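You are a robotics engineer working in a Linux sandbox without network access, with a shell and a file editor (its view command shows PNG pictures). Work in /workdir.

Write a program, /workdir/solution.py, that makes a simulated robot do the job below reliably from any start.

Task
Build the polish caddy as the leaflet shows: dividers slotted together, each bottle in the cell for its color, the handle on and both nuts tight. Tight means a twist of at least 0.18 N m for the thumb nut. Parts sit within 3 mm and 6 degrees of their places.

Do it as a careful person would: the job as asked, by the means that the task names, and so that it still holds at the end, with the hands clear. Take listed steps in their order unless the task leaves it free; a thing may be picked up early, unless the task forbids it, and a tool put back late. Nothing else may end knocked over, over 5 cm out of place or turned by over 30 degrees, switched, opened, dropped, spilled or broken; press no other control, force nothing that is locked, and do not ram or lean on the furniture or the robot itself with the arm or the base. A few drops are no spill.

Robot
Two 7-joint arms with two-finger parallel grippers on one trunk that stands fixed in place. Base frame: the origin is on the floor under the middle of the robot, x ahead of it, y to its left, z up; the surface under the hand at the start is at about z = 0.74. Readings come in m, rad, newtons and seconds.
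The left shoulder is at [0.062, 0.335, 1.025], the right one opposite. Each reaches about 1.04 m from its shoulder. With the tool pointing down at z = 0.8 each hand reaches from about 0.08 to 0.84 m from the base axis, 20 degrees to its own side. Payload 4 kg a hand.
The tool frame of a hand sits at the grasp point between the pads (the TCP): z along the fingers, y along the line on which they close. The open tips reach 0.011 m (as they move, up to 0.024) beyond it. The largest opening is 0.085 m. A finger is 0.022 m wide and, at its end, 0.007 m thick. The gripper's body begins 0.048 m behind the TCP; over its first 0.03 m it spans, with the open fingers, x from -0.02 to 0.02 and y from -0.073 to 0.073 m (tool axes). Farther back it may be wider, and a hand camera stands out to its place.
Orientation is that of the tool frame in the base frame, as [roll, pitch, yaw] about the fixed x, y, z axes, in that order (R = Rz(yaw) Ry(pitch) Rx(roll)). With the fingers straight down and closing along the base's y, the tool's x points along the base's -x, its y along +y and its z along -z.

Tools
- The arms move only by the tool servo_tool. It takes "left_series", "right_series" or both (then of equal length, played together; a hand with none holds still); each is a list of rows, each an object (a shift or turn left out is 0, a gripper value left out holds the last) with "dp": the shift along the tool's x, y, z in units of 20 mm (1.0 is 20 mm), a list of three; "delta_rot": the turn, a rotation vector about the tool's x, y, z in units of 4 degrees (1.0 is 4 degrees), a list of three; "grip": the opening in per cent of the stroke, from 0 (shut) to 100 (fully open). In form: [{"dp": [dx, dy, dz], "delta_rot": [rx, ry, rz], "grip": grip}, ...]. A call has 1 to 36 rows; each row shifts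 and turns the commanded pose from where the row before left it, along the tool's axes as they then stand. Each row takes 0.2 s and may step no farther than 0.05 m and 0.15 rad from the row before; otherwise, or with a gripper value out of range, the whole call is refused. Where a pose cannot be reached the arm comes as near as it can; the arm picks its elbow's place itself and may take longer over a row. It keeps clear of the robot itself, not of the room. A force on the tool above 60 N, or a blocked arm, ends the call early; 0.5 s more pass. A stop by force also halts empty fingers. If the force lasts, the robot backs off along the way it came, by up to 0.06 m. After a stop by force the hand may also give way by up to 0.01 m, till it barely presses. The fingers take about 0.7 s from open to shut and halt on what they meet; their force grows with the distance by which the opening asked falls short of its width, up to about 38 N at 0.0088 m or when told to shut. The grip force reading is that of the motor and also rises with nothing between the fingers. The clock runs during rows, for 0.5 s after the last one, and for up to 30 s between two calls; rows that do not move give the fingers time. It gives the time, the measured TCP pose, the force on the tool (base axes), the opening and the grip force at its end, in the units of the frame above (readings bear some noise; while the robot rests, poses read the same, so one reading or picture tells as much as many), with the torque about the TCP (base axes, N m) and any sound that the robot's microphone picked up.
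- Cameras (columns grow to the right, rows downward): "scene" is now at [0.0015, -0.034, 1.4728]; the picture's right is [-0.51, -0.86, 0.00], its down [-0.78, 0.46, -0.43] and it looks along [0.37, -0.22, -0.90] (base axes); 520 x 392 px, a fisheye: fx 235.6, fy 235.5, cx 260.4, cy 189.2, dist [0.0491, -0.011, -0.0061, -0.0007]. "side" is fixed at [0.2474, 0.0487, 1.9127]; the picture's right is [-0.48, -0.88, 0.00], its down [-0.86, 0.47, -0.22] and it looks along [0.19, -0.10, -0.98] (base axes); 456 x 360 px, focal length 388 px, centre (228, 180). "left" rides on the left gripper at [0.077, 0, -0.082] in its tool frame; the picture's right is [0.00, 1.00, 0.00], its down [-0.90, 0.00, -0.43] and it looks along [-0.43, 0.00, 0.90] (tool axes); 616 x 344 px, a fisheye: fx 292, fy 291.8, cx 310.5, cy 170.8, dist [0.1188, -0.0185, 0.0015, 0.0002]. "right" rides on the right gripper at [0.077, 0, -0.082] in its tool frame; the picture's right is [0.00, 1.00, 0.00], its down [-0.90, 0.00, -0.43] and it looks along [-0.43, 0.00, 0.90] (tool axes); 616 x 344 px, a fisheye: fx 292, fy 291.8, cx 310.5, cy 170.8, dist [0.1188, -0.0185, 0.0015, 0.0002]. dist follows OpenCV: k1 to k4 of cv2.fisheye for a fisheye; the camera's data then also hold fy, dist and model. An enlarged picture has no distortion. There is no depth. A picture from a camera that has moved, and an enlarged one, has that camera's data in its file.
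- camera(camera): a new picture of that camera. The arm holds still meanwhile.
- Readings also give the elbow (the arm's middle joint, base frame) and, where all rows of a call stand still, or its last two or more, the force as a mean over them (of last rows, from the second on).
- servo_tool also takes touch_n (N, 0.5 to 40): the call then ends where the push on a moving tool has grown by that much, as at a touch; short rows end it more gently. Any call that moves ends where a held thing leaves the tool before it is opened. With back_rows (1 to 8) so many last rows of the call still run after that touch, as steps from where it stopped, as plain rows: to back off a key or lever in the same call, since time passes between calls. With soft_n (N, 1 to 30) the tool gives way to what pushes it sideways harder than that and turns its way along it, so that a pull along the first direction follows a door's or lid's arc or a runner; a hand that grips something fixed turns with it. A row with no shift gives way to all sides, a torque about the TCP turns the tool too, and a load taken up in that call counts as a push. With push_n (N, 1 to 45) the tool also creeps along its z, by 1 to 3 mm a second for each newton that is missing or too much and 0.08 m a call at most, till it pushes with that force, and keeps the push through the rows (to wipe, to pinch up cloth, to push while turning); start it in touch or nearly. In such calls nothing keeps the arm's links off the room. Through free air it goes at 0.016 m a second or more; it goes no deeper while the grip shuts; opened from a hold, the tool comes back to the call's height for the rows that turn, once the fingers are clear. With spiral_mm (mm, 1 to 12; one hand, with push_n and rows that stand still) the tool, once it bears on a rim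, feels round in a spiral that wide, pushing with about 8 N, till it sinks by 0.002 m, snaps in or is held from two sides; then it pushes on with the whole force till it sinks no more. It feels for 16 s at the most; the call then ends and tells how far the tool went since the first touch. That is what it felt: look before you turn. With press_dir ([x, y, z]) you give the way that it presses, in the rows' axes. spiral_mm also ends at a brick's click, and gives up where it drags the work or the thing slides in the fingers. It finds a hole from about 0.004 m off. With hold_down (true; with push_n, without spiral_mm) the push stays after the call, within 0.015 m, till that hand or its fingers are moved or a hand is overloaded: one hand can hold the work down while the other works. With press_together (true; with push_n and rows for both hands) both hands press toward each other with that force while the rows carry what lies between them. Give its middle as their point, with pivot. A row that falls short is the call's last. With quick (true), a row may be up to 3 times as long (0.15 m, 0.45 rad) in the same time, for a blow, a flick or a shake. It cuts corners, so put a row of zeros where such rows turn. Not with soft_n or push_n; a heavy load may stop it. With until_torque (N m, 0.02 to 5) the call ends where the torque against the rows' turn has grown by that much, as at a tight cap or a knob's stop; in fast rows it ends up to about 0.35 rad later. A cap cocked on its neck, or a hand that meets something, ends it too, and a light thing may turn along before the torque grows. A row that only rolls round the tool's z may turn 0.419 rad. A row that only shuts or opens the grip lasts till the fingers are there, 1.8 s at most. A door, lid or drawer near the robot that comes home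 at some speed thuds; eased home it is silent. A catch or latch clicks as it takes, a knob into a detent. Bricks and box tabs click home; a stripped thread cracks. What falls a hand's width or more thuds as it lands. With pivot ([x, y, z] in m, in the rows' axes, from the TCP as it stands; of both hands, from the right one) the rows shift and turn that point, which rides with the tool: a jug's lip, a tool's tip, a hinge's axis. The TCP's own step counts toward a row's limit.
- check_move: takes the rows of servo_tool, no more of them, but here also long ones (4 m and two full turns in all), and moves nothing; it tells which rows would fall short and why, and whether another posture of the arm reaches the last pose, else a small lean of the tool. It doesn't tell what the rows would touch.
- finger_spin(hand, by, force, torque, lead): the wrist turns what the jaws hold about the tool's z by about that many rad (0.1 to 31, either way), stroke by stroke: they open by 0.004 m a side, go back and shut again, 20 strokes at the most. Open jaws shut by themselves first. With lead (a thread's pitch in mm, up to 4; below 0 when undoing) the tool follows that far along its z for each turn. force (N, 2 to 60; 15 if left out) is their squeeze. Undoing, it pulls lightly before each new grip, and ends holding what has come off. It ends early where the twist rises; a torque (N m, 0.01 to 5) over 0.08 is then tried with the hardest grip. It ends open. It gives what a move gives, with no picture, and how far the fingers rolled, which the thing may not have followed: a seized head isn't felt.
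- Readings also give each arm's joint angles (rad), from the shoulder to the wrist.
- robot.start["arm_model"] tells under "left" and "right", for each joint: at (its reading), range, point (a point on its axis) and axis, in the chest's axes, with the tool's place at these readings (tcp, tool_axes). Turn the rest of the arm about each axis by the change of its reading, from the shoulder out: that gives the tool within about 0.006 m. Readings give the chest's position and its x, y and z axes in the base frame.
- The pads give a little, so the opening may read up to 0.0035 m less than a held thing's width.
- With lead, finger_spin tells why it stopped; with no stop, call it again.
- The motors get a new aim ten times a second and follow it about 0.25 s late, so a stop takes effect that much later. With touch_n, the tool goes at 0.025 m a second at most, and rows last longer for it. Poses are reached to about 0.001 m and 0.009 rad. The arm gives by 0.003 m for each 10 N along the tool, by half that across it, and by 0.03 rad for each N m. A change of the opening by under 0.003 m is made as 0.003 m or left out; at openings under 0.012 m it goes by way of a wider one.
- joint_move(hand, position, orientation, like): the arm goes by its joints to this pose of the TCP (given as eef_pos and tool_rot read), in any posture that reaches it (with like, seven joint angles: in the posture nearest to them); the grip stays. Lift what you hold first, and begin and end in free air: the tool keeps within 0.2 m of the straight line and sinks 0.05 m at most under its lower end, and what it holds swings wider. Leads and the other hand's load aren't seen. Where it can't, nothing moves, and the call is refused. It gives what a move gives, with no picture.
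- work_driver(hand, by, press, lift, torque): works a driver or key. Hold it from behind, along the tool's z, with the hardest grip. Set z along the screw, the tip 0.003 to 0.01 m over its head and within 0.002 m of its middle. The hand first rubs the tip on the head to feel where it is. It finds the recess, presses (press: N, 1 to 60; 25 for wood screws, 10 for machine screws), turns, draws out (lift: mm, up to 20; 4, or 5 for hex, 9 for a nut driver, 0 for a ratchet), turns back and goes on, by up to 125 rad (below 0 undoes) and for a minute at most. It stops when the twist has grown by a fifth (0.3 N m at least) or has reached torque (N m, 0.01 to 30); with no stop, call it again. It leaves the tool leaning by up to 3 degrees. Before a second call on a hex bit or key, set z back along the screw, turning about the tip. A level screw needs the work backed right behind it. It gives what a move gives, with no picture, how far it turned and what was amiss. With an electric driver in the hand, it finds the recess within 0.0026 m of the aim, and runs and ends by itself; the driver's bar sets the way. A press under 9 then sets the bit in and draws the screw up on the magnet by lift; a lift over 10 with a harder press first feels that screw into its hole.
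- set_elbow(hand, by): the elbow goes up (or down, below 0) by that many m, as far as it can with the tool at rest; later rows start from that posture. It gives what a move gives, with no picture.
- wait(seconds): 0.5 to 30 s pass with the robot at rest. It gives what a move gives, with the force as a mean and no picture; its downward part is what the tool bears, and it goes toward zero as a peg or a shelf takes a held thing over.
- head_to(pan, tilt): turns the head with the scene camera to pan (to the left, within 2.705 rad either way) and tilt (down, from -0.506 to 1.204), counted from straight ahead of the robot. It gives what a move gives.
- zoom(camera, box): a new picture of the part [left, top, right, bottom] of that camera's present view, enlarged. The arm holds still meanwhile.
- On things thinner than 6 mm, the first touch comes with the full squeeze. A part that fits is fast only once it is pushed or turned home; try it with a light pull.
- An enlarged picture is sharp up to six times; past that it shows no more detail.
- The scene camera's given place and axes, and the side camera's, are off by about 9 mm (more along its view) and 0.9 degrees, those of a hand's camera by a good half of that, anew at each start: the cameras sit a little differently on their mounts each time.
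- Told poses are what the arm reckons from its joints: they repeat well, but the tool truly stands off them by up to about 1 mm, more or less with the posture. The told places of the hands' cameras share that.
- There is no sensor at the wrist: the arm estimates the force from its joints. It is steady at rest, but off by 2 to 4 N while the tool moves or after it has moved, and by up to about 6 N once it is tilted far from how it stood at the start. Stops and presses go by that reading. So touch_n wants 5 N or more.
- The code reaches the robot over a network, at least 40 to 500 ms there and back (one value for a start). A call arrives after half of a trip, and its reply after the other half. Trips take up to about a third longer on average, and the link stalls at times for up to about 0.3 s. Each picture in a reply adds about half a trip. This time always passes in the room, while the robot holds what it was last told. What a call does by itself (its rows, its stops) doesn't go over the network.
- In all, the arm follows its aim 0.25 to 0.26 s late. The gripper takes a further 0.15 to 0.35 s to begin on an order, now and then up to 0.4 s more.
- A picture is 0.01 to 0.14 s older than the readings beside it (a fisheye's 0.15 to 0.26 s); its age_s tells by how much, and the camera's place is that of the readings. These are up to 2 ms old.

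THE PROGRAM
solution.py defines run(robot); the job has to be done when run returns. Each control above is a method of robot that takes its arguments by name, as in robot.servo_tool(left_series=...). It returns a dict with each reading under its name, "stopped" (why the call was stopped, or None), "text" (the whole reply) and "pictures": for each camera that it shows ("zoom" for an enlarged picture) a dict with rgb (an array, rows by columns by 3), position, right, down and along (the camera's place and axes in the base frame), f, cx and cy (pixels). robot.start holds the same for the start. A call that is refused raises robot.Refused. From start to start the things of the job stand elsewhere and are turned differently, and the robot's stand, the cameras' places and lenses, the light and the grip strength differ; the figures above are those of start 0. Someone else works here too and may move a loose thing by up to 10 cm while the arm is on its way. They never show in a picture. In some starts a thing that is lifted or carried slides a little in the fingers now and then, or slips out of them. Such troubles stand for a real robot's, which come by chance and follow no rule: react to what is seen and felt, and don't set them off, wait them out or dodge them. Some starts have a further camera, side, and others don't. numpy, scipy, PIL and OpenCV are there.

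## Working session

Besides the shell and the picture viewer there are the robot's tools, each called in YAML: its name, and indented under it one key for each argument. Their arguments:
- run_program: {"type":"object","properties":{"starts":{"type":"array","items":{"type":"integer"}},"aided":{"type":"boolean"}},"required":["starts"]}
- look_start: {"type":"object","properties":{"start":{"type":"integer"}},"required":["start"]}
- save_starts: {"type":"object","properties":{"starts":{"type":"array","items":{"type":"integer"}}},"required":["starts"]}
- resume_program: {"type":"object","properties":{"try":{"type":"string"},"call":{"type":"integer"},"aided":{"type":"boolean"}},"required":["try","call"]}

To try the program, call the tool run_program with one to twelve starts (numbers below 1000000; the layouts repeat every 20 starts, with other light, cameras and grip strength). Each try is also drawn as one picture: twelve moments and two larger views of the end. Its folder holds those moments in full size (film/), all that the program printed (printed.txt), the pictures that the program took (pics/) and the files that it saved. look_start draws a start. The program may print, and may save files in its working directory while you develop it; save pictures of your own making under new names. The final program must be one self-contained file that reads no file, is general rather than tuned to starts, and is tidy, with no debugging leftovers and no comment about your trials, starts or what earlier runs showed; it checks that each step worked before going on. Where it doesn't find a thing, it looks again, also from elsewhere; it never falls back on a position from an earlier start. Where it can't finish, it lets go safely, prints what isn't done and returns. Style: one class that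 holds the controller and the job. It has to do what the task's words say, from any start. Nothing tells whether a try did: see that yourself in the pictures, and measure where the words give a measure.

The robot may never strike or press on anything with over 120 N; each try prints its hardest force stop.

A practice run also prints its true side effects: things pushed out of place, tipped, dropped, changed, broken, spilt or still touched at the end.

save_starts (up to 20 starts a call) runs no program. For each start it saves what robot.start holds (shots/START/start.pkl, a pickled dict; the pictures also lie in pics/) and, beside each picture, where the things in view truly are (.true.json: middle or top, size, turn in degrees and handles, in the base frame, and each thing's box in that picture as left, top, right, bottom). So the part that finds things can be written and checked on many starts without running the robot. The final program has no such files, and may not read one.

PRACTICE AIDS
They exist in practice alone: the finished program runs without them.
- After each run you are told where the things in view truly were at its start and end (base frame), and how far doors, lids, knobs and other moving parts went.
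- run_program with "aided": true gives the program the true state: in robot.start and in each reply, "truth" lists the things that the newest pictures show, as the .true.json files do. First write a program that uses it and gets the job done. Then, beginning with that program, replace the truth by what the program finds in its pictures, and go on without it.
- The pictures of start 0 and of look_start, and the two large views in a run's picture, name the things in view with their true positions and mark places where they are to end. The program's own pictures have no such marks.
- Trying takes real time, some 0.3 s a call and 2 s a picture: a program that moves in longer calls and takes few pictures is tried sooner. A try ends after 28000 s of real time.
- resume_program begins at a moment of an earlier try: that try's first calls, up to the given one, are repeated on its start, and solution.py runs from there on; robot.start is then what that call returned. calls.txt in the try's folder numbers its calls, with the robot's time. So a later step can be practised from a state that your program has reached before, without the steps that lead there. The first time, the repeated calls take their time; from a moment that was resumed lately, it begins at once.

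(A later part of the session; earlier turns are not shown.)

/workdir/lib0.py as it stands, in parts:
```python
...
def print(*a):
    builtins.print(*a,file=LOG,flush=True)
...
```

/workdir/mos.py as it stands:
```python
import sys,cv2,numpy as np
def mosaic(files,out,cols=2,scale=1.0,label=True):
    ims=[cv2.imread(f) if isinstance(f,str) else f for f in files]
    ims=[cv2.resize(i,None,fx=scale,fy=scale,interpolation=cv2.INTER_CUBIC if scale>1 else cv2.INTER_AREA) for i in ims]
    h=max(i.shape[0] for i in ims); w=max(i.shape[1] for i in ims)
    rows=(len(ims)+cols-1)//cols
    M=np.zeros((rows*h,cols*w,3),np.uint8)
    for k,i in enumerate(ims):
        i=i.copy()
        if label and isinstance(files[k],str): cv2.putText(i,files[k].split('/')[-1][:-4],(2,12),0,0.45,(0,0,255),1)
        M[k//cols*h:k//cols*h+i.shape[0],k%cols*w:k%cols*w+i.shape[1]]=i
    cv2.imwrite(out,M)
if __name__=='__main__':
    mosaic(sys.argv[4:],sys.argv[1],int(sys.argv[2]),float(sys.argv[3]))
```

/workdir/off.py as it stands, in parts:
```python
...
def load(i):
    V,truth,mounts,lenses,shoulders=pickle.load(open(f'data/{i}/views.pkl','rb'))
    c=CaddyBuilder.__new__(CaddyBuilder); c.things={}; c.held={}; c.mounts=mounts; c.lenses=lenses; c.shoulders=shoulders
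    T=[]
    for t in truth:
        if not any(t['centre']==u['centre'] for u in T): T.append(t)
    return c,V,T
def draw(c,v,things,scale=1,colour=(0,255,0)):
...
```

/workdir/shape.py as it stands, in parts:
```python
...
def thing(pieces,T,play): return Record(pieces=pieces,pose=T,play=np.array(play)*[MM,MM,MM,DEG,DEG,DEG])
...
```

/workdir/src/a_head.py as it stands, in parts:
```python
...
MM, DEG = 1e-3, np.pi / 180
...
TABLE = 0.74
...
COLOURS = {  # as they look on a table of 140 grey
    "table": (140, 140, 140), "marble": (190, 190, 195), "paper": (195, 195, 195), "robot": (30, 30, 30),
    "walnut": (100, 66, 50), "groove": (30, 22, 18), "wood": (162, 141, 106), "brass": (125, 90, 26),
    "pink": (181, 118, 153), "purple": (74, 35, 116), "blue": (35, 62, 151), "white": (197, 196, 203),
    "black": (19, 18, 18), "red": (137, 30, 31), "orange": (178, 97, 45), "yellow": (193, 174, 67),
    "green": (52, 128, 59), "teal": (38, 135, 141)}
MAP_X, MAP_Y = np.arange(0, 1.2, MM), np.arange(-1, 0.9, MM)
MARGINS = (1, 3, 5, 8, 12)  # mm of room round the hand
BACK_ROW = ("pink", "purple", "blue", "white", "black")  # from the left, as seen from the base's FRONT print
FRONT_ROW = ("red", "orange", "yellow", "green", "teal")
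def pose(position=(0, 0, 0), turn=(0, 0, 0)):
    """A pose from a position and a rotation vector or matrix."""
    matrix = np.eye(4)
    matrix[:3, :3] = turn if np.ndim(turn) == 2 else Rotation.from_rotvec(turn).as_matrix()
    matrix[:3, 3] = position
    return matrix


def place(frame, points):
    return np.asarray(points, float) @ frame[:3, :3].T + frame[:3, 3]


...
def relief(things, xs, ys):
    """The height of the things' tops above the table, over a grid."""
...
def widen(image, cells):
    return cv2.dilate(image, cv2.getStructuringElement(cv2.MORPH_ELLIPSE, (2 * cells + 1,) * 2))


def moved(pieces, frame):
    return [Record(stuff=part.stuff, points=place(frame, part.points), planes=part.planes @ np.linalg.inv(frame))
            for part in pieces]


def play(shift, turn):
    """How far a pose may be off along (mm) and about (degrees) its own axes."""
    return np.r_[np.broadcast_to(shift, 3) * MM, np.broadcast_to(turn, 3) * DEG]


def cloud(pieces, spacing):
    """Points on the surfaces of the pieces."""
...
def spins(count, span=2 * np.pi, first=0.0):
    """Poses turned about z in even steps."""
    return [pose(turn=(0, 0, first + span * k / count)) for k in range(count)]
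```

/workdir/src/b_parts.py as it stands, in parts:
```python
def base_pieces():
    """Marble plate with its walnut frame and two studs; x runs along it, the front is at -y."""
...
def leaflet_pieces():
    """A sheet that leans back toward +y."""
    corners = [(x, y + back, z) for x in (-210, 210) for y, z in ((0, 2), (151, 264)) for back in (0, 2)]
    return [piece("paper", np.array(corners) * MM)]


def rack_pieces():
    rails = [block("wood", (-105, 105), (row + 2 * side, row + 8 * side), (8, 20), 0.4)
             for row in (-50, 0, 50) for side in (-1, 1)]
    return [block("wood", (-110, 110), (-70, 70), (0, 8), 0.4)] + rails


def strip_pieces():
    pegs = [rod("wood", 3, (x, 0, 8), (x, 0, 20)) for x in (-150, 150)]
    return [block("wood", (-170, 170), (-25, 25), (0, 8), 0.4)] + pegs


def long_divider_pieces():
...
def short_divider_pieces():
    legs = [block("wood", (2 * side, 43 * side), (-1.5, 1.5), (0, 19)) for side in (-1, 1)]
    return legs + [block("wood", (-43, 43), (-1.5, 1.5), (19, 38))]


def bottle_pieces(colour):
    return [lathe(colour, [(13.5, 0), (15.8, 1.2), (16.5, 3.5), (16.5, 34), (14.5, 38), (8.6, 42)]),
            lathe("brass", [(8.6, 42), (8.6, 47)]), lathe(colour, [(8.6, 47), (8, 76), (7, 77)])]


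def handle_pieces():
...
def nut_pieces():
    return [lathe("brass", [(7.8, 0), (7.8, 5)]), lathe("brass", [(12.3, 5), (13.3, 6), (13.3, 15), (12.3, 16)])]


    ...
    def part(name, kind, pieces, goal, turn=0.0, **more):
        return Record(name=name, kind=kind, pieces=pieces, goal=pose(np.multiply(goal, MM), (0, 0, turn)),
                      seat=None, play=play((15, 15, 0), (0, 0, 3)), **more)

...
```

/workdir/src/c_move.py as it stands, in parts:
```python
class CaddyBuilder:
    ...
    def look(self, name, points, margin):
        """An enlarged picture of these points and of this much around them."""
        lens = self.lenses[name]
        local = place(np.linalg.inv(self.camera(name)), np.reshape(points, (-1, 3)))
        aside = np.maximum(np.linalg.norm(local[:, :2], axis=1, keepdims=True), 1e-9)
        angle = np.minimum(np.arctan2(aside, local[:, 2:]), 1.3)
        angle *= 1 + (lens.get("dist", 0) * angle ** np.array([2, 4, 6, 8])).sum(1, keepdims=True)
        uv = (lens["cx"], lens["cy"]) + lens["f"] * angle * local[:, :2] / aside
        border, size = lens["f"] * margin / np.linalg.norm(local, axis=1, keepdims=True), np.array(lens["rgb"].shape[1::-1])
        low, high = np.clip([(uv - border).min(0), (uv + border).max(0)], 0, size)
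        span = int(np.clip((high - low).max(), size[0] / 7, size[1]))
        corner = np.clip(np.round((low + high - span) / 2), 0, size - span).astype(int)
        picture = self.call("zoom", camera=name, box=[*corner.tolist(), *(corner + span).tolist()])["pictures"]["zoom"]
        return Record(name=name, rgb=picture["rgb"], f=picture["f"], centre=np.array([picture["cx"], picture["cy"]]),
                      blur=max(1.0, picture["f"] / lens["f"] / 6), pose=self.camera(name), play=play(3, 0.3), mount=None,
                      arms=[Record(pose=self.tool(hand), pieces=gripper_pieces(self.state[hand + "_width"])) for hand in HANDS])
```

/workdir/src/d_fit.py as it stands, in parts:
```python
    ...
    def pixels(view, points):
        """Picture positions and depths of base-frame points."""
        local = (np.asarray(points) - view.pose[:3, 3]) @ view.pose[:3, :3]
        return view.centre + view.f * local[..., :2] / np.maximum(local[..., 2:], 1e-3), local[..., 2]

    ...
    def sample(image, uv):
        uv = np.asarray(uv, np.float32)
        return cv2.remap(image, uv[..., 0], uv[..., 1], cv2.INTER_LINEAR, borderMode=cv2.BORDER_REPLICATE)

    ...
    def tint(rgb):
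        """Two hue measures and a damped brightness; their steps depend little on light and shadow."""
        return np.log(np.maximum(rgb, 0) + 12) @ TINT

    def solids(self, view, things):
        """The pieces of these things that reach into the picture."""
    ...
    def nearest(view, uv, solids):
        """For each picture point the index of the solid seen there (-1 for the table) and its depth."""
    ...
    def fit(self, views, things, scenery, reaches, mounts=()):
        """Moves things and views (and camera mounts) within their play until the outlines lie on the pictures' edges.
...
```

```bash
cd /workdir; cat off.py u1.py u4.py u5.py x1.py
```

```text
# offline harness on the survey data
import pickle,sys,glob,time
from mos import mosaic
src=''.join(open(f).read() for f in sorted(glob.glob('/workdir/src/[a-y]_*.py')))
exec(compile(src,'built','exec'))
np.set_printoptions(precision=2,suppress=True,linewidth=200)
def load(i):
    V,truth,mounts,lenses,shoulders=pickle.load(open(f'data/{i}/views.pkl','rb'))
    c=CaddyBuilder.__new__(CaddyBuilder); c.things={}; c.held={}; c.mounts=mounts; c.lenses=lenses; c.shoulders=shoulders
    T=[]
    for t in truth:
        if not any(t['centre']==u['centre'] for u in T): T.append(t)
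    return c,V,T
def draw(c,v,things,scale=1,colour=(0,255,0)):
    im=np.ascontiguousarray(v.rgb[:,:,::-1]).copy()
    if scale!=1: im=cv2.resize(im,None,fx=scale,fy=scale,interpolation=cv2.INTER_CUBIC)
    for t in things:
        for p in t.pieces:
            uv,d=c.pixels(v,place(t.pose,p.points))
            if d.min()<0.01 or np.abs(uv).max()>5e3: continue
            h=cv2.convexHull(((uv+.5)*scale-.5).astype(np.float32))
            cv2.polylines(im,[np.round(h*16).astype(np.int32)],True,colour,1,cv2.LINE_AA,4)
    return im
def ray(v,uv): return v.pose[:3,:3]@np.r_[(np.array(uv)-v.centre)/v.f,1]
def onz(v,uv,z): d=ray(v,uv); o=v.pose[:3,3]; return o+d*(z-o[2])/d[2]
def tri(*obs):
    A=np.zeros((3,3)); b=np.zeros(3)
    for v,uv in obs:
        d=ray(v,uv); d/=np.linalg.norm(d); M=np.eye(3)-np.outer(d,d); A+=M; b+=M@v.pose[:3,3]
    return np.linalg.solve(A,b)
from off import *
import off
off.COLOURS=dict(table=(140,140,140),marble=(200,200,200),walnut=(110,70,50),birch=(175,145,105),beech=(190,160,115),brass=(150,105,25),robot=(30,30,30))
B=base_pieces()
for i in range(20):
    c,V,T=load(i); b=[t for t in T if t['name']=='caddy base'][0]
    base=Record(pieces=B,pose=pose((*b['centre'][:2],TABLE),(0,0,b['yaw']*DEG)),play=np.array([.02,.02,0,0,0,.1]))
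    M={h:Record(pose=np.eye(4),play=np.repeat([6*MM,0.01],3)) for h in HANDS}
    cal=[v for v in V if v.tag.startswith('cal')]
    for v in cal: v.mount=M[v.name]; v.play=np.repeat([0.5*MM,1.5e-3],3)
    t0=time.time(); c.fit(cal,[base],[],np.array([16,10,6,3,1.5,0.8])*MM,list(M.values())); m1=base.match; t1=time.time()-t0
    M['scene']=Record(pose=np.eye(4),play=np.repeat([9*MM,0.015],3))
    sv=[v for v in V if v.tag=='base']; sv[0].mount=M['scene']; base.play=np.zeros(6)
    c.fit(sv,[base],[],np.array([30,20,12,6,3,1.5,1])*MM,[M['scene']])
    for v in V:
        if not v.tag.startswith('cal') and v.tag!='base': v.pose=v.pose@M[v.name].pose
    print(i,f'{m1:.2f} {base.match:.2f} {t1:.1f}s',((base.pose[:2,3]-b['centre'][:2])*1e3).round(1),*[(between(np.eye(4),m.pose)*1e3).round(0) for m in M.values()])
    pickle.dump((V,base.pose),open(f'v/cal_{i}.pkl','wb'))
from off import *
racked=moved(long_divider_pieces(),pose((0,.05,.008)))+sum([moved(short_divider_pieces(),pose((x,y,.008))) for x in (-.058,.058) for y in (0,-.05)],[])
stand=strip_pieces()+moved(handle_pieces(),pose((0,0,.008)))
items=[('base',base_pieces(),spins(30,np.pi)),('rack',rack_pieces()+racked,spins(30,np.pi,-np.pi)),('leaflet',leaflet_pieces(),spins(24,2*np.pi/3,-5*np.pi/6)),('strip',stand,spins(45,np.pi))]+[(n,bottle_pieces(n),[pose()]) for n in BACK_ROW+FRONT_ROW]+[('nut0',nut_pieces(),[pose()]),('nut1',nut_pieces(),[pose()])]
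ims=[]
for i in map(int,sys.argv[1:]):
    c,_,T=load(i); V,bp=pickle.load(open(f'v/cal_{i}.pkl','rb'))
    views=[v for v in V if v.tag in('scene','rest_left','rest_right')]
    for v in views: v.play=play(3,0.3); v.mount=None
    line=f'{i}'; t0=time.time(); log=[]
    old=c.settle
    def settle(*a):
        t=old(*a); log.append(f'{t.match*100:.0f}'); return t
    c.settle=settle
    worst=0
    for name,pieces,post in items:
        t=Record(name=name,pieces=pieces,play=play((20,20,0),(0,0,8))); log.clear()
        ok=c.locate(views,t,post); line+=f' {name[:3]}'+('' if ok else '!!!')+' '+','.join(log)
        if ok and name in BACK_ROW+FRONT_ROW: worst=max(worst,min(np.linalg.norm(t.pose[:2,3]-u['centre'][:2]) for u in T if 'bottle' in u['name']))
        if ok and name=='rack':
            log.clear(); old2=c.settle(views,t,t.pose@pose(turn=(0,0,np.pi)),[],3*MM); c.settle(views,t,t.pose,[],3*MM); line+=' flip '+'/'.join(log)
    print(line,f'worst {worst*1e3:.0f} {time.time()-t0:.0f}s',flush=True)
    pickle.dump({k:t.pose for k,t in c.things.items()},open(f'v/found_{i}.pkl','wb'))
    ims+=[draw(c,v,c.things.values()) for v in views[:4]]
mosaic(ims[:16],'v/a.png',4,0.8)
from off import *
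rows=[]
for i in range(20):
    c,_,T=load(i); V,bp=pickle.load(open(f'v/cal_{i}.pkl','rb'))
    base=Record(pieces=base_pieces(),pose=bp)
    bottles=[Record(pieces=bottle_pieces('red'),pose=pose((*t['centre'][:2],TABLE))) for t in T if 'bottle' in t['name']]
    line=f'{i:2d}'; strips=[]
    for side in (-1,1):
        out=[]
        for v in V:
            if not(v.tag.startswith('cal') or v.tag=='base'): continue
            P=place(bp,np.stack(np.broadcast_arrays(np.arange(-50,50.1,0.5)*MM*-side,side*0.0475,np.arange(14,-0.1,-0.5)[:,None]*MM),2))
            d=v.pose[:3,3]-P[14,100]; face=side*bp[:3,1]@d/np.linalg.norm(d)
            if face<0.25: continue
            uv,dep=c.pixels(v,P); im=c.sample(v.rgb,uv)
            g=np.log(im[7:22].mean(2)+12); hp=g-gaussian_filter1d(g,5,axis=1); 
            e=np.sqrt((hp**2).mean(0))
            out.append((face,e[68:133].mean(),np.r_[e[:60],e[141:]].mean(),im,v.tag))
        out.sort(key=lambda o:-o[0])
        line+=' | '+' '.join(f'{o[4][:5]} {o[0]:.2f}:{o[1]*100:.1f}/{o[2]*100:.1f}' for o in out[:3])
        strips+=[o[3] for o in out[:2]]+[np.zeros((29,201,3),np.uint8)]*(2-len(out[:2]))
    print(line); rows.append(np.hstack(strips)[:,:,::-1]); rows.append(np.zeros((4,804,3),np.uint8))
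cv2.imwrite('v/a.png',cv2.resize(np.vstack(rows),None,fx=1.6,fy=1.6))

import pickle, builtins
LOG=open('log.txt','a')
def run(robot):
    c=CaddyBuilder(robot); V=[]; truth=list(robot.start['truth'])
    def keep(v,tag):
        v.tag=tag; v.tcp={h:c.tool(h) for h in HANDS}; v.q={h:c.state[h+'_joint angles'] for h in HANDS}; v.truth=c.state.get('truth'); V.append(v); cv2.imwrite(f'{len(V)-1:02d}_{tag}.png',v.rgb[:,:,::-1])
    def go(h,T):
        ok=c.follow(h,c.swing(h,T)[1:]); print(h,ok,(between(T,c.tool(h))*1e3).round(1),round(np.degrees(c.twist(h,T))),np.degrees(c.state[h+'_joint angles']).round(),file=LOG,flush=True)
    for h in HANDS: go(h,c.rest_pose(h))
    r=c.call('head_to',pan=-0.15,tilt=1.0)
    c.lenses['scene']=(r['pictures'] if 'scene' in r.get('pictures',{}) else c.call('camera',camera='scene')['pictures'])['scene']
    print(list(r['pictures']),file=LOG)
    for y in (0.28,-0.1,-0.48): keep(c.look('scene',(0.54,y,TABLE),0.72),'scene')
    for v in V: truth+=v.truth or []
    C=np.array([t for t in truth if t['name']=='caddy base'][0]['centre'])
    keep(c.look('scene',(0.88,0.16,TABLE+0.08),0.5),'leaflet')
    keep(c.look('scene',C,0.34),'base')
    for h in HANDS:
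        keep(c.look(h,(0.56,0.05 if h=='left' else -0.15,TABLE),0.9),'rest_'+h)
        az=bearing(C-c.shoulders[h])
        for side,tilt,dist in ((az-80*DEG,25,0.27),(0,40,0.34),(az+80*DEG,25,0.36)):
            go(h,c.vantage(h,C,side,tilt*DEG,dist)); keep(c.look(h,C,0.3),'cal_'+h)
        go(h,c.rest_pose(h))
    pickle.dump((V,truth,c.mounts,c.lenses,c.shoulders),open('views.pkl','wb'))
```

```bash
cd /workdir; cat mos.py; ls runs | tail -30; cat lib0.py | head -80
```

```text
import sys,cv2,numpy as np
def mosaic(files,out,cols=2,scale=1.0,label=True):
    ims=[cv2.imread(f) if isinstance(f,str) else f for f in files]
    ims=[cv2.resize(i,None,fx=scale,fy=scale,interpolation=cv2.INTER_CUBIC if scale>1 else cv2.INTER_AREA) for i in ims]
    h=max(i.shape[0] for i in ims); w=max(i.shape[1] for i in ims)
    rows=(len(ims)+cols-1)//cols
    M=np.zeros((rows*h,cols*w,3),np.uint8)
    for k,i in enumerate(ims):
        i=i.copy()
        if label and isinstance(files[k],str): cv2.putText(i,files[k].split('/')[-1][:-4],(2,12),0,0.45,(0,0,255),1)
        M[k//cols*h:k//cols*h+i.shape[0],k%cols*w:k%cols*w+i.shape[1]]=i
    cv2.imwrite(out,M)
if __name__=='__main__':
    mosaic(sys.argv[4:],sys.argv[1],int(sys.argv[2]),float(sys.argv[3]))
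007_start6
007_start7
007_start8
007_start9
008_start0
009_start0
010_start0
011_start0
012_start0
013_start0
014_start0
015_start1
015_start10
015_start11
015_start12
015_start2
015_start3
015_start4
015_start5
015_start6
015_start7
015_start8
015_start9
016_start13
016_start14
016_start15
016_start16
016_start17
016_start18
016_start19
import numpy as np, cv2, pickle, time
from scipy.spatial.transform import Rotation as Rot
LOG=open('log.txt','a') if __name__!='lib0' else None
import builtins
def print(*a):
    builtins.print(*a,file=LOG,flush=True)
DOWN=np.diag([-1.0,1.0,-1.0])
def Rz(a): return Rot.from_euler('z',a).as_matrix()
def Rx(a): return Rot.from_euler('x',a).as_matrix()
def Ry(a): return Rot.from_euler('y',a).as_matrix()
def project(pic,P):
    P=np.asarray(P,float); d=P-np.asarray(pic['position'])
    x,y,z=d@np.asarray(pic['right']),d@np.asarray(pic['down']),d@np.asarray(pic['along'])
    if pic.get('model')=='fisheye':
        r=np.hypot(x,y)+1e-12; t=np.arctan2(r,z); k=pic['dist']
        s=t*(1+k[0]*t**2+k[1]*t**4+k[2]*t**6+k[3]*t**8)/r
        return np.stack([pic['cx']+pic['f']*x*s,pic['cy']+pic['fy']*y*s],-1)
    return np.stack([pic['cx']+pic['f']*x/z,pic['cy']+pic['f']*y/z],-1)
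class Ctl:
    def __init__(s,robot):
        s.robot=robot; s.last=robot.start; s.n=0
    def call(s,name,**k):
        r=getattr(s.robot,name)(**k)
        if 'left_eef_pos' in r: s.last=r
        return r
    def pose(s,h):
        return np.array(s.last[h+'_eef_pos']),Rot.from_euler('xyz',s.last[h+'_tool_rot']).as_matrix()
    def rows(s,p,R,p1,R1,step=0.04,rstep=0.14,grip=None):
        rv=Rot.from_matrix(R.T@R1).as_rotvec()
        n=int(max(1,np.ceil(np.linalg.norm(p1-p)/step),np.ceil(np.linalg.norm(rv)/rstep)))
        out=[]
        for i in range(n):
            Ri=R@Rot.from_rotvec(rv*i/n).as_matrix()
            row={'dp':(Ri.T@(p1-p)/n/0.02).tolist(),'delta_rot':(rv/n/np.radians(4)).tolist()}
            if grip is not None: row['grip']=grip
            out.append(row)
        return out
    def move(s,h,p1,R1=None,step=0.04,grip=None,**k):
        p,R=s.pose(h); R1=R if R1 is None else R1; p1=np.array(p1,float)
        rows=s.rows(p,R,p1,R1,step,grip=grip)
        for i in range(0,len(rows),36):
            r=s.call('servo_tool',**{h+'_series':rows[i:i+36]},**k)
            if r['stopped']: break
        p,R=s.pose(h)
        print(h,'move',np.round(p1,4),'err mm',np.round((p-p1)*1e3,1),'rot',np.round(np.degrees(Rot.from_matrix(R@R1.T).as_rotvec()),2),'F',r[h+'_ft_force'],'w',r[h+'_width'],r['stopped'],r['time_s'])
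        return r
    def grip(s,h,g,n=1):
        r=s.call('servo_tool',**{h+'_series':[{'grip':g}]*n})
        print(h,'grip',g,r[h+'_width'],r[h+'_gripper_force'],r[h+'_ft_force'],r['time_s'])
        return r
    def zoom(s,cam,box):
        return s.call('zoom',camera=cam,box=[int(round(b)) for b in box])['pictures']['zoom']
    def cam(s,cam):
        return s.call('camera',camera=cam)['pictures'][cam]
    def camera_now(s,h):
        p,R=s.pose(h); pic=dict(s.robot.start['pictures'][h]); pic.pop('rgb')
        p0=np.array(s.robot.start[h+'_eef_pos']); R0=Rot.from_euler('xyz',s.robot.start[h+'_tool_rot']).as_matrix()
        pic['position']=p+R@R0.T@(pic['position']-p0)
        for k in ('right','down','along'): pic[k]=R@R0.T@pic[k]
        return pic
    def look(s,h,P,size):
        cam=s.camera_now(h); uv=project(cam,P); r=size/2/np.linalg.norm(np.array(P)-cam['position'])*cam['f']
        H,W=s.robot.start['pictures'][h]['rgb'].shape[:2]
        box=[max(0,uv[0]-r),max(0,uv[1]-r),min(W,uv[0]+r),min(H,uv[1]+r)]
        try: return s.keep(h,s.zoom(h,box))
        except s.robot.Refused as e: print('refused',box,e)
    def keep(s,h,pic):
        pic=dict(pic); pic['hand']=h; pic['tcp']=s.pose(h); pic['width']=s.last[h+'_width']; pic['q']=s.last[h+'_joint angles']
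        pickle.dump(pic,open(f'p{s.n:03d}.pkl','wb')); cv2.imwrite(f'p{s.n:03d}.png',pic['rgb'][:,:,::-1]); s.n+=1
        return pic
    def aim(s,h,P,dist,yaw,tilt=0.0,roll=0.0):
        R=Rz(yaw)@Ry(tilt)@Rx(roll)@DOWN
        along=R@np.array([-0.43,0,0.903])
        return s.move(h,np.array(P)-dist*along-R@np.array([0.077,0,-0.082]),R)
    def shoulder(s,h): return np.array(s.robot.start['arm_model'][h]['point'][1])+s.robot.start['chest position']
    def heading(s,R):
        z=R[:,2]; ax=np.cross([0,0,-1.0],z); n=np.linalg.norm(ax)
        lean=ax/max(n,1e-9)*np.arctan2(n,-z[2]); x=Rot.from_rotvec(-lean).apply(R[:,0])
        return np.arctan2(x[1],x[0]),lean
    def orient(s,yaw,lean=(0,0,0)):
```

```bash
cd /workdir; cat > u7.py <<'E'
from off import *
ims=[]
for i in map(int,sys.argv[1:]):
    V,bp=pickle.load(open(f'v/cal_{i}.pkl','rb'))
    ims+=[np.ascontiguousarray(v.rgb[:,:,::-1]) for v in V if v.tag in('scene','rest_left','rest_right')]
    print([(v.tag,v.rgb.shape) for v in V])
mosaic(ims,'v/a.png',5,0.6)
E
python3 u7.py 0 2 11 19
```

```text
[('scene', (520, 520, 3)), ('scene', (520, 520, 3)), ('scene', (520, 520, 3)), ('leaflet', (520, 520, 3)), ('base', (520, 520, 3)), ('rest_left', (616, 616, 3)), ('cal_left', (616, 616, 3)), ('cal_left', (616, 616, 3)), ('cal_left', (616, 616, 3)), ('rest_right', (616, 616, 3)), ('cal_right', (616, 616, 3)), ('cal_right', (616, 616, 3)), ('cal_right', (616, 616, 3))]
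[('scene', (520, 520, 3)), ('scene', (520, 520, 3)), ('scene', (520, 520, 3)), ('leaflet', (520, 520, 3)), ('base', (520, 520, 3)), ('rest_left', (616, 616, 3)), ('cal_left', (616, 616, 3)), ('cal_left', (616, 616, 3)), ('cal_left', (616, 616, 3)), ('rest_right', (616, 616, 3)), ('cal_right', (616, 616, 3)), ('cal_right', (616, 616, 3)), ('cal_right', (616, 616, 3))]
[('scene', (520, 520, 3)), ('scene', (520, 520, 3)), ('scene', (520, 520, 3)), ('leaflet', (520, 520, 3)), ('base', (520, 520, 3)), ('rest_left', (616, 616, 3)), ('cal_left', (616, 616, 3)), ('cal_left', (616, 616, 3)), ('cal_left', (616, 616, 3)), ('rest_right', (616, 616, 3)), ('cal_right', (616, 616, 3)), ('cal_right', (616, 616, 3)), ('cal_right', (616, 616, 3))]
[('scene', (520, 520, 3)), ('scene', (520, 520, 3)), ('scene', (520, 520, 3)), ('leaflet', (520, 520, 3)), ('base', (520, 520, 3)), ('rest_left', (616, 616, 3)), ('cal_left', (616, 616, 3)), ('cal_left', (616, 616, 3)), ('cal_left', (616, 616, 3)), ('rest_right', (616, 616, 3)), ('cal_right', (616, 616, 3)), ('cal_right', (616, 616, 3)), ('cal_right', (616, 616, 3))]
```

View /workdir/v/a.png

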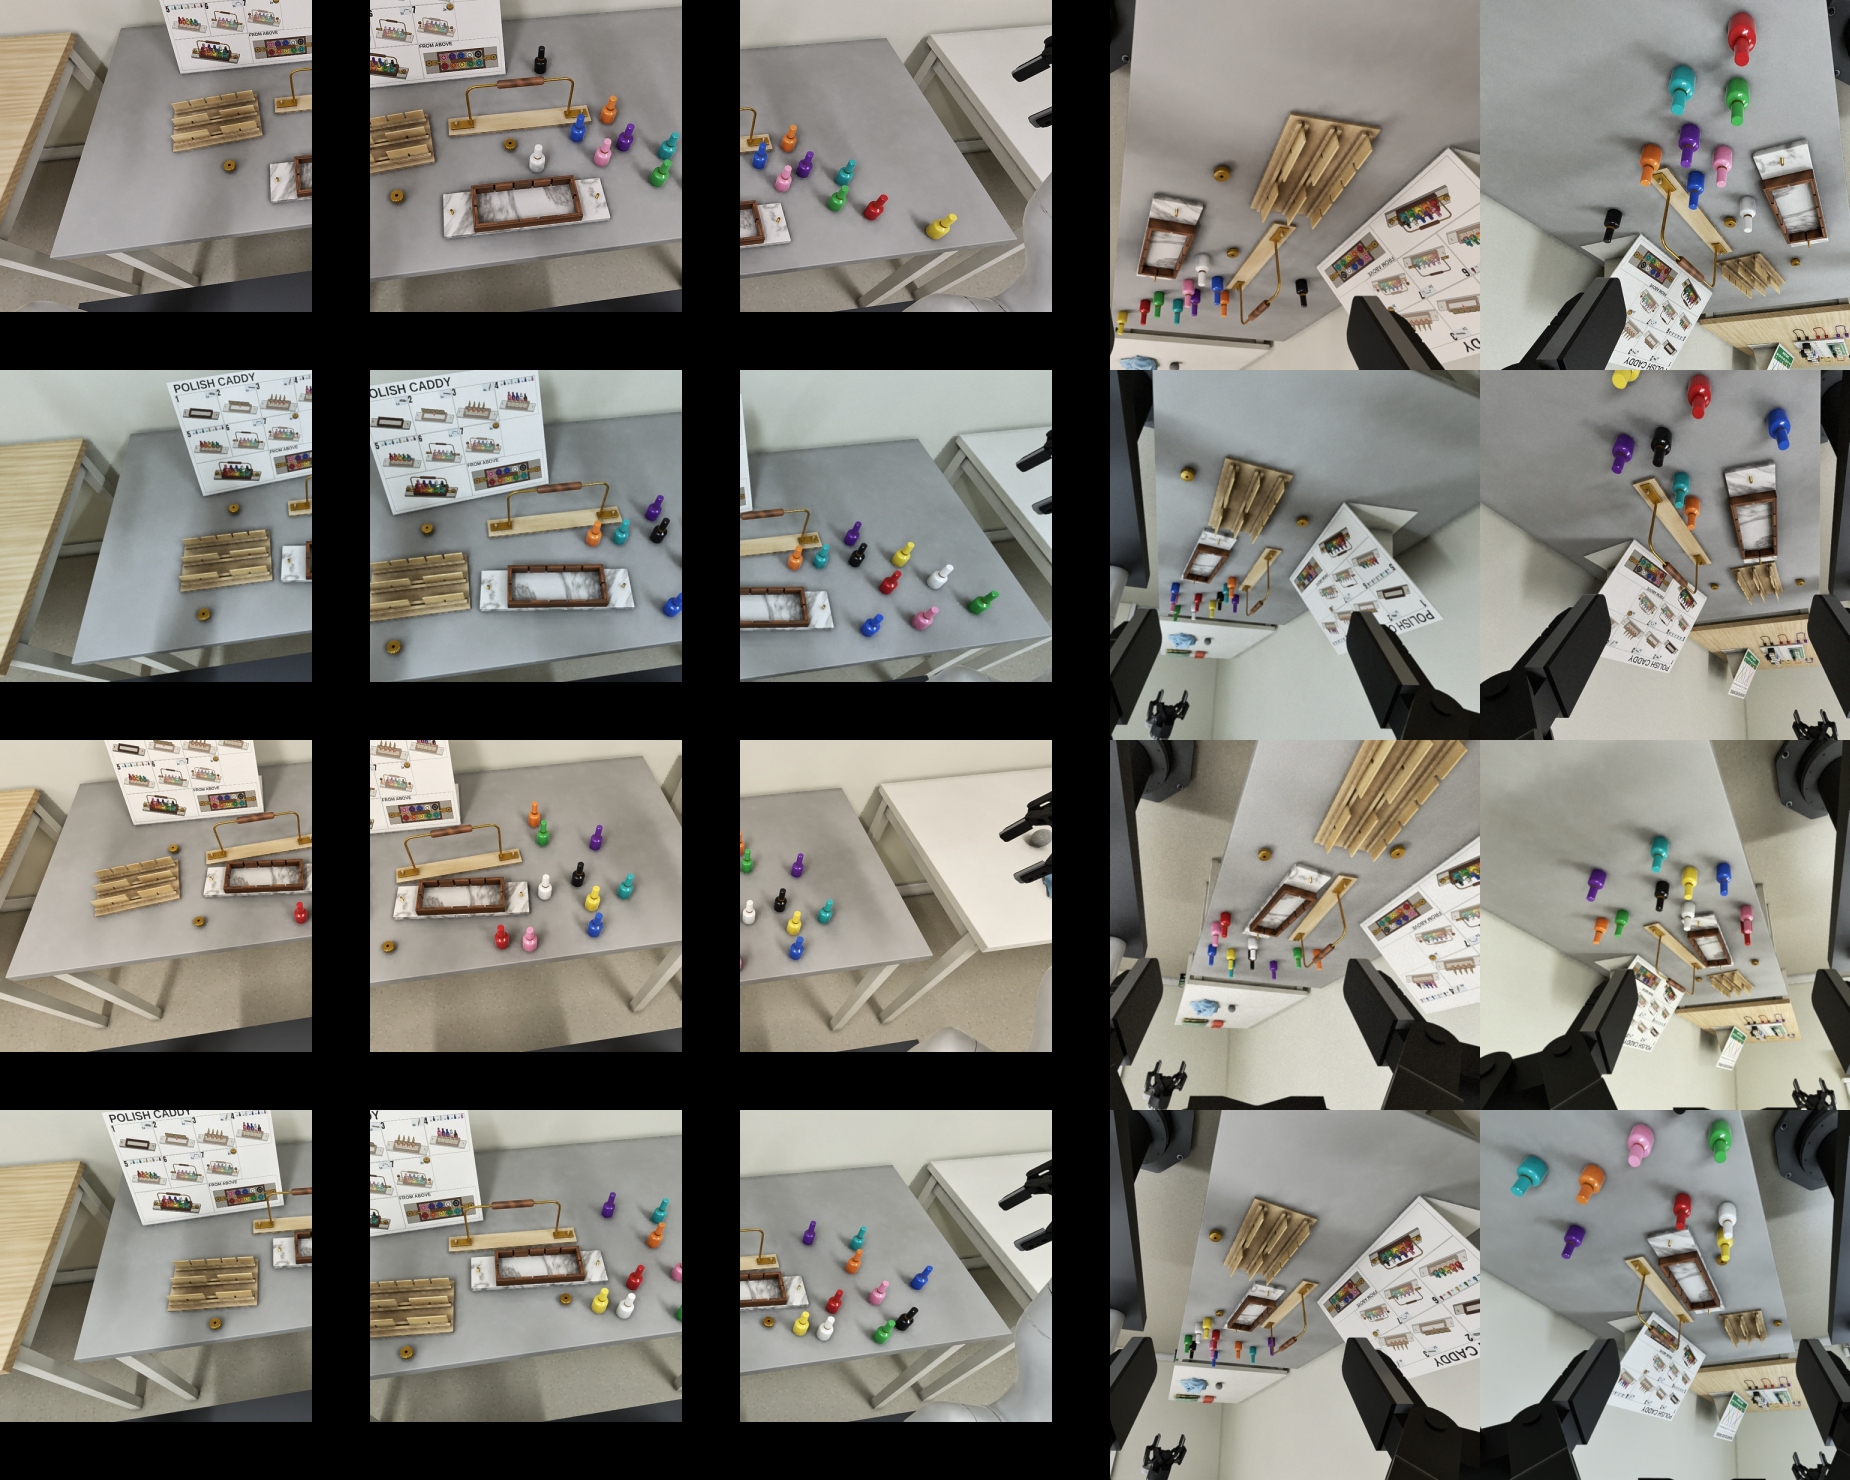

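```bash
cd /workdir; cp -r src src_old1; cat > src/e_find.py <<'E'

    # ---- Finding things on the table ----

    def likeness(self, view, stuff):
        """For each pixel, how much it looks like this material and unlike the table."""
        if not view.likenesses:
            uv = np.mgrid[10:view.rgb.shape[1]:20, 10:view.rgb.shape[0]:20].reshape(2, -1).T
            index, depth = self.nearest(view, uv, self.solids(view, list(self.things.values()) + view.arms))
            spots = place(view.pose, np.c_[(uv - view.centre) / view.f, np.ones(len(uv))] * depth[:, None])
            bare = (index < 0) & (np.abs(spots[:, :2] - (0.55, -0.1)) < (0.35, 0.65)).all(1)
            grey = np.median(view.rgb[uv[:, 1], uv[:, 0]][bare if bare.sum() > 20 else slice(None)], axis=0)
            view.tints = np.float32(self.tint(cv2.GaussianBlur(view.rgb, (0, 0), 0.8) * 140.0 / np.maximum(grey, 20)))
        if stuff not in view.likenesses:
            rivals = ["table"] + ["walnut"] * (stuff in ("red", "orange", "brass"))
            own, *rivals = ((view.tints - self.tint(np.array(COLOURS[name], float))) ** 2 for name in [stuff] + rivals)
            nearer = np.min([(rival - own) @ np.array([0.12, 0.08, 0.03]) ** -2 for rival in rivals], axis=0)
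            alike = np.exp(-0.5 * own @ np.array([0.35, 0.16, 0.16]) ** -2)
            view.likenesses[stuff] = np.float32(alike * (0.5 + 0.5 * np.tanh(nearer / 4)))
        return view.likenesses[stuff]

    def evidence(self, view, stuff, others):
        """The likeness to a material where no other thing is in the picture, and a mask of those pixels."""
        covered = np.zeros(view.rgb.shape[:2], np.uint8)
        for solid in self.solids(view, others + view.arms):
            cv2.fillConvexPoly(covered, cv2.convexHull(np.int32(np.clip(solid.uv, -9999, 9999))), 1)
        clear = np.float32(np.pad(1 - widen(covered, 2)[1:-1, 1:-1], 1))
        return np.dstack([self.likeness(view, stuff) * clear, clear])

    def peaks(self, views, evidence, clouds, postures, free):
        """Poses on the table at which the points of each material meet its colour in the pictures."""
        pad, layers, found = 64, {}, []

        def layer(stuff, level):
            """The mean likeness in all views over the grid at one height."""
            if (stuff, level) not in layers:
                grid = np.stack(np.broadcast_arrays(GRID_X[:, None], GRID_Y, TABLE + level * CELL), 2)
                total = sum(self.sample(image, self.pixels(view, grid)[0]) for view, image in zip(views, evidence[stuff]))
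                layers[stuff, level] = np.pad(total[..., 0] / np.maximum(total[..., 1], 1), pad, "edge")
            return layers[stuff, level]

        def agreement(stuff, marks):
            marks = np.random.default_rng(0).permutation(marks)[:64] + (pad, pad, 0)
            return sum(layer(stuff, level)[i:i + len(GRID_X), j:j + len(GRID_Y)] for i, j, level in marks) / len(marks)

        for posture in postures:
            marks = {stuff: np.round(place(posture, points) / CELL).astype(int) for stuff, points in clouds.items()}
            footprint = np.zeros((2 * pad, 2 * pad), np.uint8)
            footprint[tuple(np.vstack(list(marks.values()))[:, :2].T + pad)] = 1
            around = np.pad(np.argwhere(widen(footprint, 6) > widen(footprint, 3)) - pad, ((0, 0), (0, 1)))
            scores = [np.maximum(agreement(stuff, points) - agreement(stuff, around), 0) for stuff, points in marks.items()]
            score = free * np.prod(scores, axis=0) ** (1 / len(scores))
            tops = np.argwhere((score >= cv2.dilate(score, np.ones((7, 7)))) & (score > 0.1))
            found += [(score[i, j], pose((GRID_X[i], GRID_Y[j], TABLE)) @ posture) for i, j in tops]
        return [frame for _, frame in sorted(found, key=lambda entry: -entry[0])[:80]]

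    def contrast(self, views, evidence, clouds, frame):
        """How much more the pictures show the thing's colours inside its outline than round it."""
        scores = []
        for stuff, points in clouds.items():
            inside, outside = np.zeros((2, 2))
            for view, image in zip(views, evidence[stuff]):
                uv, depth = self.pixels(view, place(frame, points))
                if depth.min() > 0.03:
                    angles = np.arange(48) * np.pi / 24
                    ways = np.c_[np.cos(angles), np.sin(angles)]
                    ring = uv[(uv @ ways.T).argmax(0)] + ways * 7 * MM * view.f / depth.mean()
                    inside += self.sample(image, uv[None])[0].mean(0)
                    outside += self.sample(image, ring[None])[0].mean(0)
            scores.append(max(inside[0] / max(inside[1], 0.8) - 2 * outside[0] / max(outside[1], 0.1), 0))
        return np.prod(scores) ** (1 / len(scores))

    def settle(self, views, thing, frame, others, reach):
        """A copy of the thing, fitted to the pictures from this pose on."""
        trial = Record(pieces=thing.pieces, pose=frame, play=thing.play)
        self.fit([Record(**vars(view)) for view in views], [trial], others, np.geomspace(reach, 1.5 * MM, 5))
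        return trial

    def locate(self, views, thing, postures):
        """Searches the table for a thing and notes it where it fits best; tells whether it is there."""
        others = [other for other in self.things.values() if other is not thing and getattr(other, "on", None) is not thing]
        clouds = {stuff: cloud([part for part in thing.pieces if part.stuff == stuff], CELL)
                  for stuff in {part.stuff for part in thing.pieces}}
        clouds = {stuff: points[place(postures[0], points)[:, 2] < 0.08] for stuff, points in clouds.items()}
        clouds = {stuff: points for stuff, points in clouds.items() if len(points) > 0.15 * sum(map(len, clouds.values()))}
        evidence = {stuff: [self.evidence(view, stuff, others) for view in views] for stuff in clouds}
        frames = self.peaks(views, evidence, clouds, postures, relief(others, GRID_X, GRID_Y) < MM)
        frames.sort(key=lambda frame: -self.contrast(views, evidence, clouds, frame))
        trials = []
        for frame in frames:
            if all(np.linalg.norm(frame[:2, 3] - trial.start[:2, 3]) > 0.025 for trial in trials):
                trial = self.settle(views, thing, frame, others, 14 * MM)
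                trial.start, trial.contrast = frame, self.contrast(views, evidence, clouds, trial.pose)
                trial.merit = trial.contrast * trial.match * min(trial.seen / 40, 1)
                trials.append(trial)
                if trial.merit > 0.3 or len(trials) == 4:
                    break
        best = max(trials, key=lambda trial: trial.merit, default=None)
        self.trials = trials
        if best is None or best.merit < 0.1:
            return False
        thing.pose, self.things[thing.name] = best.pose, thing
        return True
E
python3 - <<'E'
s=open('/workdir/src/a_head.py').read()
s=s.replace('MARGINS = (1,','CELL = 4 * MM\nGRID_X, GRID_Y = np.arange(0.14, 0.98, CELL), np.arange(-0.85, 0.7, CELL)\nMARGINS = (1,')
open('/workdir/src/a_head.py','w').write(s)
s=open('/workdir/src/c_move.py').read()
s=s.replace('play=play(3, 0.3), mount=None,','play=play(3, 0.3), mount=None, likenesses={},')
open('/workdir/src/c_move.py','w').write(s)
E
cat > u4.py <<'E'
from off import *
racked=moved(long_divider_pieces(),pose((0,.05,.008)))+sum([moved(short_divider_pieces(),pose((x,y,.008))) for x in (-.058,.058) for y in (0,-.05)],[])
stand=strip_pieces()+moved(handle_pieces(),pose((0,0,.008)))
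items=[('base',base_pieces(),spins(30,np.pi)),('rack',rack_pieces()+racked,spins(30,np.pi,-np.pi)),('leaflet',leaflet_pieces(),spins(24,2*np.pi/3,-5*np.pi/6)),('strip',stand,spins(45,np.pi))]+[(n,bottle_pieces(n),[pose()]) for n in FRONT_ROW+BACK_ROW]+[('nut0',nut_pieces(),[pose()]),('nut1',nut_pieces(),[pose()])]
ims=[]
for i in map(int,sys.argv[1:]):
    c,_,T=load(i); V,bp=pickle.load(open(f'v/cal_{i}.pkl','rb'))
    views=[v for v in V if v.tag in('scene','rest_left','rest_right')]
    for v in views: v.play=play(3,0.3); v.mount=None; v.likenesses={}
    line=f'{i}'; t0=time.time()
    worst=0
    for name,pieces,post in items:
        t=Record(name=name,pieces=pieces,play=play((20,20,0),(0,0,8)))
        ok=c.locate(views,t,post); line+=f' {name[:3]}'+('' if ok else '!!!')+' '+','.join(f'{u.contrast*100:.0f}/{u.match*100:.0f}' for u in c.trials[:2 if ok else 4])
        if ok and name in BACK_ROW+FRONT_ROW: worst=max(worst,min(np.linalg.norm(t.pose[:2,3]-u['centre'][:2]) for u in T if 'bottle' in u['name']))
    print(line,f'worst {worst*1e3:.0f} {time.time()-t0:.0f}s',flush=True)
    pickle.dump({k:t.pose for k,t in c.things.items()},open(f'v/found_{i}.pkl','wb'))
    ims+=[draw(c,v,c.things.values()) for v in views[:4]]
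mosaic(ims[:16],'v/a.png',4,0.8)
E
export OMP_NUM_THREADS=1 OPENBLAS_NUM_THREADS=1; (python3 u4.py 0 2 7 9 11 > /tmp/a.txt 2>&1 & python3 u4.py 12 13 14 15 19 > /tmp/b.txt 2>&1; wait); cat /tmp/a.txt /tmp/b.txt
```

```text
0 bas 50/90 rac 76/17,76/11 lea 75/22,65/20 str 53/90 red 61/65 ora 66/86 yel 68/76 gre 65/79 tea 61/66 pin 83/89 pur 60/71 blu 69/77 whi!!! 52/19,28/13,29/13,36/21 bla 68/80 nut 65/97 nut 58/96 worst 3 9s
2 bas 56/78 rac 83/76 lea 70/18,68/15 str 64/84 red 56/57 ora 66/91 yel 69/85 gre 60/52 tea 58/66 pin 74/80 pur 54/56 blu 72/65 whi 61/79 bla 71/60 nut 67/97 nut 64/98 worst 3 8s
7 bas 48/89 rac 84/89 lea!!! 24/3,6/25,1/1,0/48 str 61/88 red 56/81 ora 67/94 yel 74/98 gre 67/82 tea 60/64 pin 88/79 pur 61/84 blu 69/89 whi 64/91 bla 67/79 nut 56/95 nut 55/93 worst 2 8s
9 bas 57/84 rac 82/85 lea!!! 25/16,0/45,0/49,0/47 str 59/87 red 58/71 ora 66/96 yel 78/97 gre 68/96 tea 59/78 pin 86/92 pur 64/71 blu 72/90 whi 37/20,42/64 bla 70/88 nut 58/96 nut 59/98 worst 6 9s
11 bas 41/72,16/9 rac 86/89 lea 65/15,57/14 str 52/78 red 53/68 ora 58/78 yel 70/91 gre 61/77 tea 57/67 pin 85/84 pur 56/70 blu 70/68 whi 44/19,63/87 bla 67/68 nut 53/91 nut 40/94 worst 2 9s
12 bas 58/74 rac 82/87 lea 61/17,49/16 str 63/80 red 52/53 ora 68/80 yel 75/87 gre 65/71 tea 56/56 pin 74/87 pur 55/67 blu 66/76 whi 47/28,46/56 bla 73/63 nut 61/91 nut 58/79 worst 6 8s
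13 bas 49/74 rac 86/84 lea 62/16,60/17 str 57/80 red 52/41,0/4 ora 59/84 yel 65/95 gre 59/74 tea 53/73 pin 68/81 pur 34/65,16/6 blu 67/80 whi 73/69 bla!!! 24/5,20/10,31/22,16/12 nut 55/96 nut 51/94 worst 5 9s
14 bas 54/80 rac 85/75 lea!!! 0/3,3/6,0/4,0/3 str 59/82 red 54/66 ora 61/88 yel 68/86 gre 62/80 tea 57/58 pin 83/92 pur 62/71 blu 69/70 whi 73/89 bla 66/62 nut 59/97 nut 53/95 worst 3 8s
15 bas 54/77 rac 81/80 lea!!! 42/16,7/18,36/16,13/13 str 51/78 red 57/62 ora 61/73 yel 76/90 gre 64/74 tea 54/70 pin 82/84 pur 59/71 blu 68/71 whi 71/84 bla 72/75 nut 59/98 nut 53/92 worst 2 8s
19 bas 52/74 rac 84/89 lea!!! 72/13,54/16,29/16,33/15 str 46/38,0/20 red 56/68 ora 64/92 yel 73/85 gre 60/72 tea 54/63 pin 81/89 pur 55/65 blu 64/75 whi 72/86 bla 67/69 nut 58/93 nut 54/99 worst 3 9s
```

```bash
cd /workdir; export OMP_NUM_THREADS=1 OPENBLAS_NUM_THREADS=1; python3 u4.py 0 7 13 14 >/dev/null
```

```text
(no output)
```

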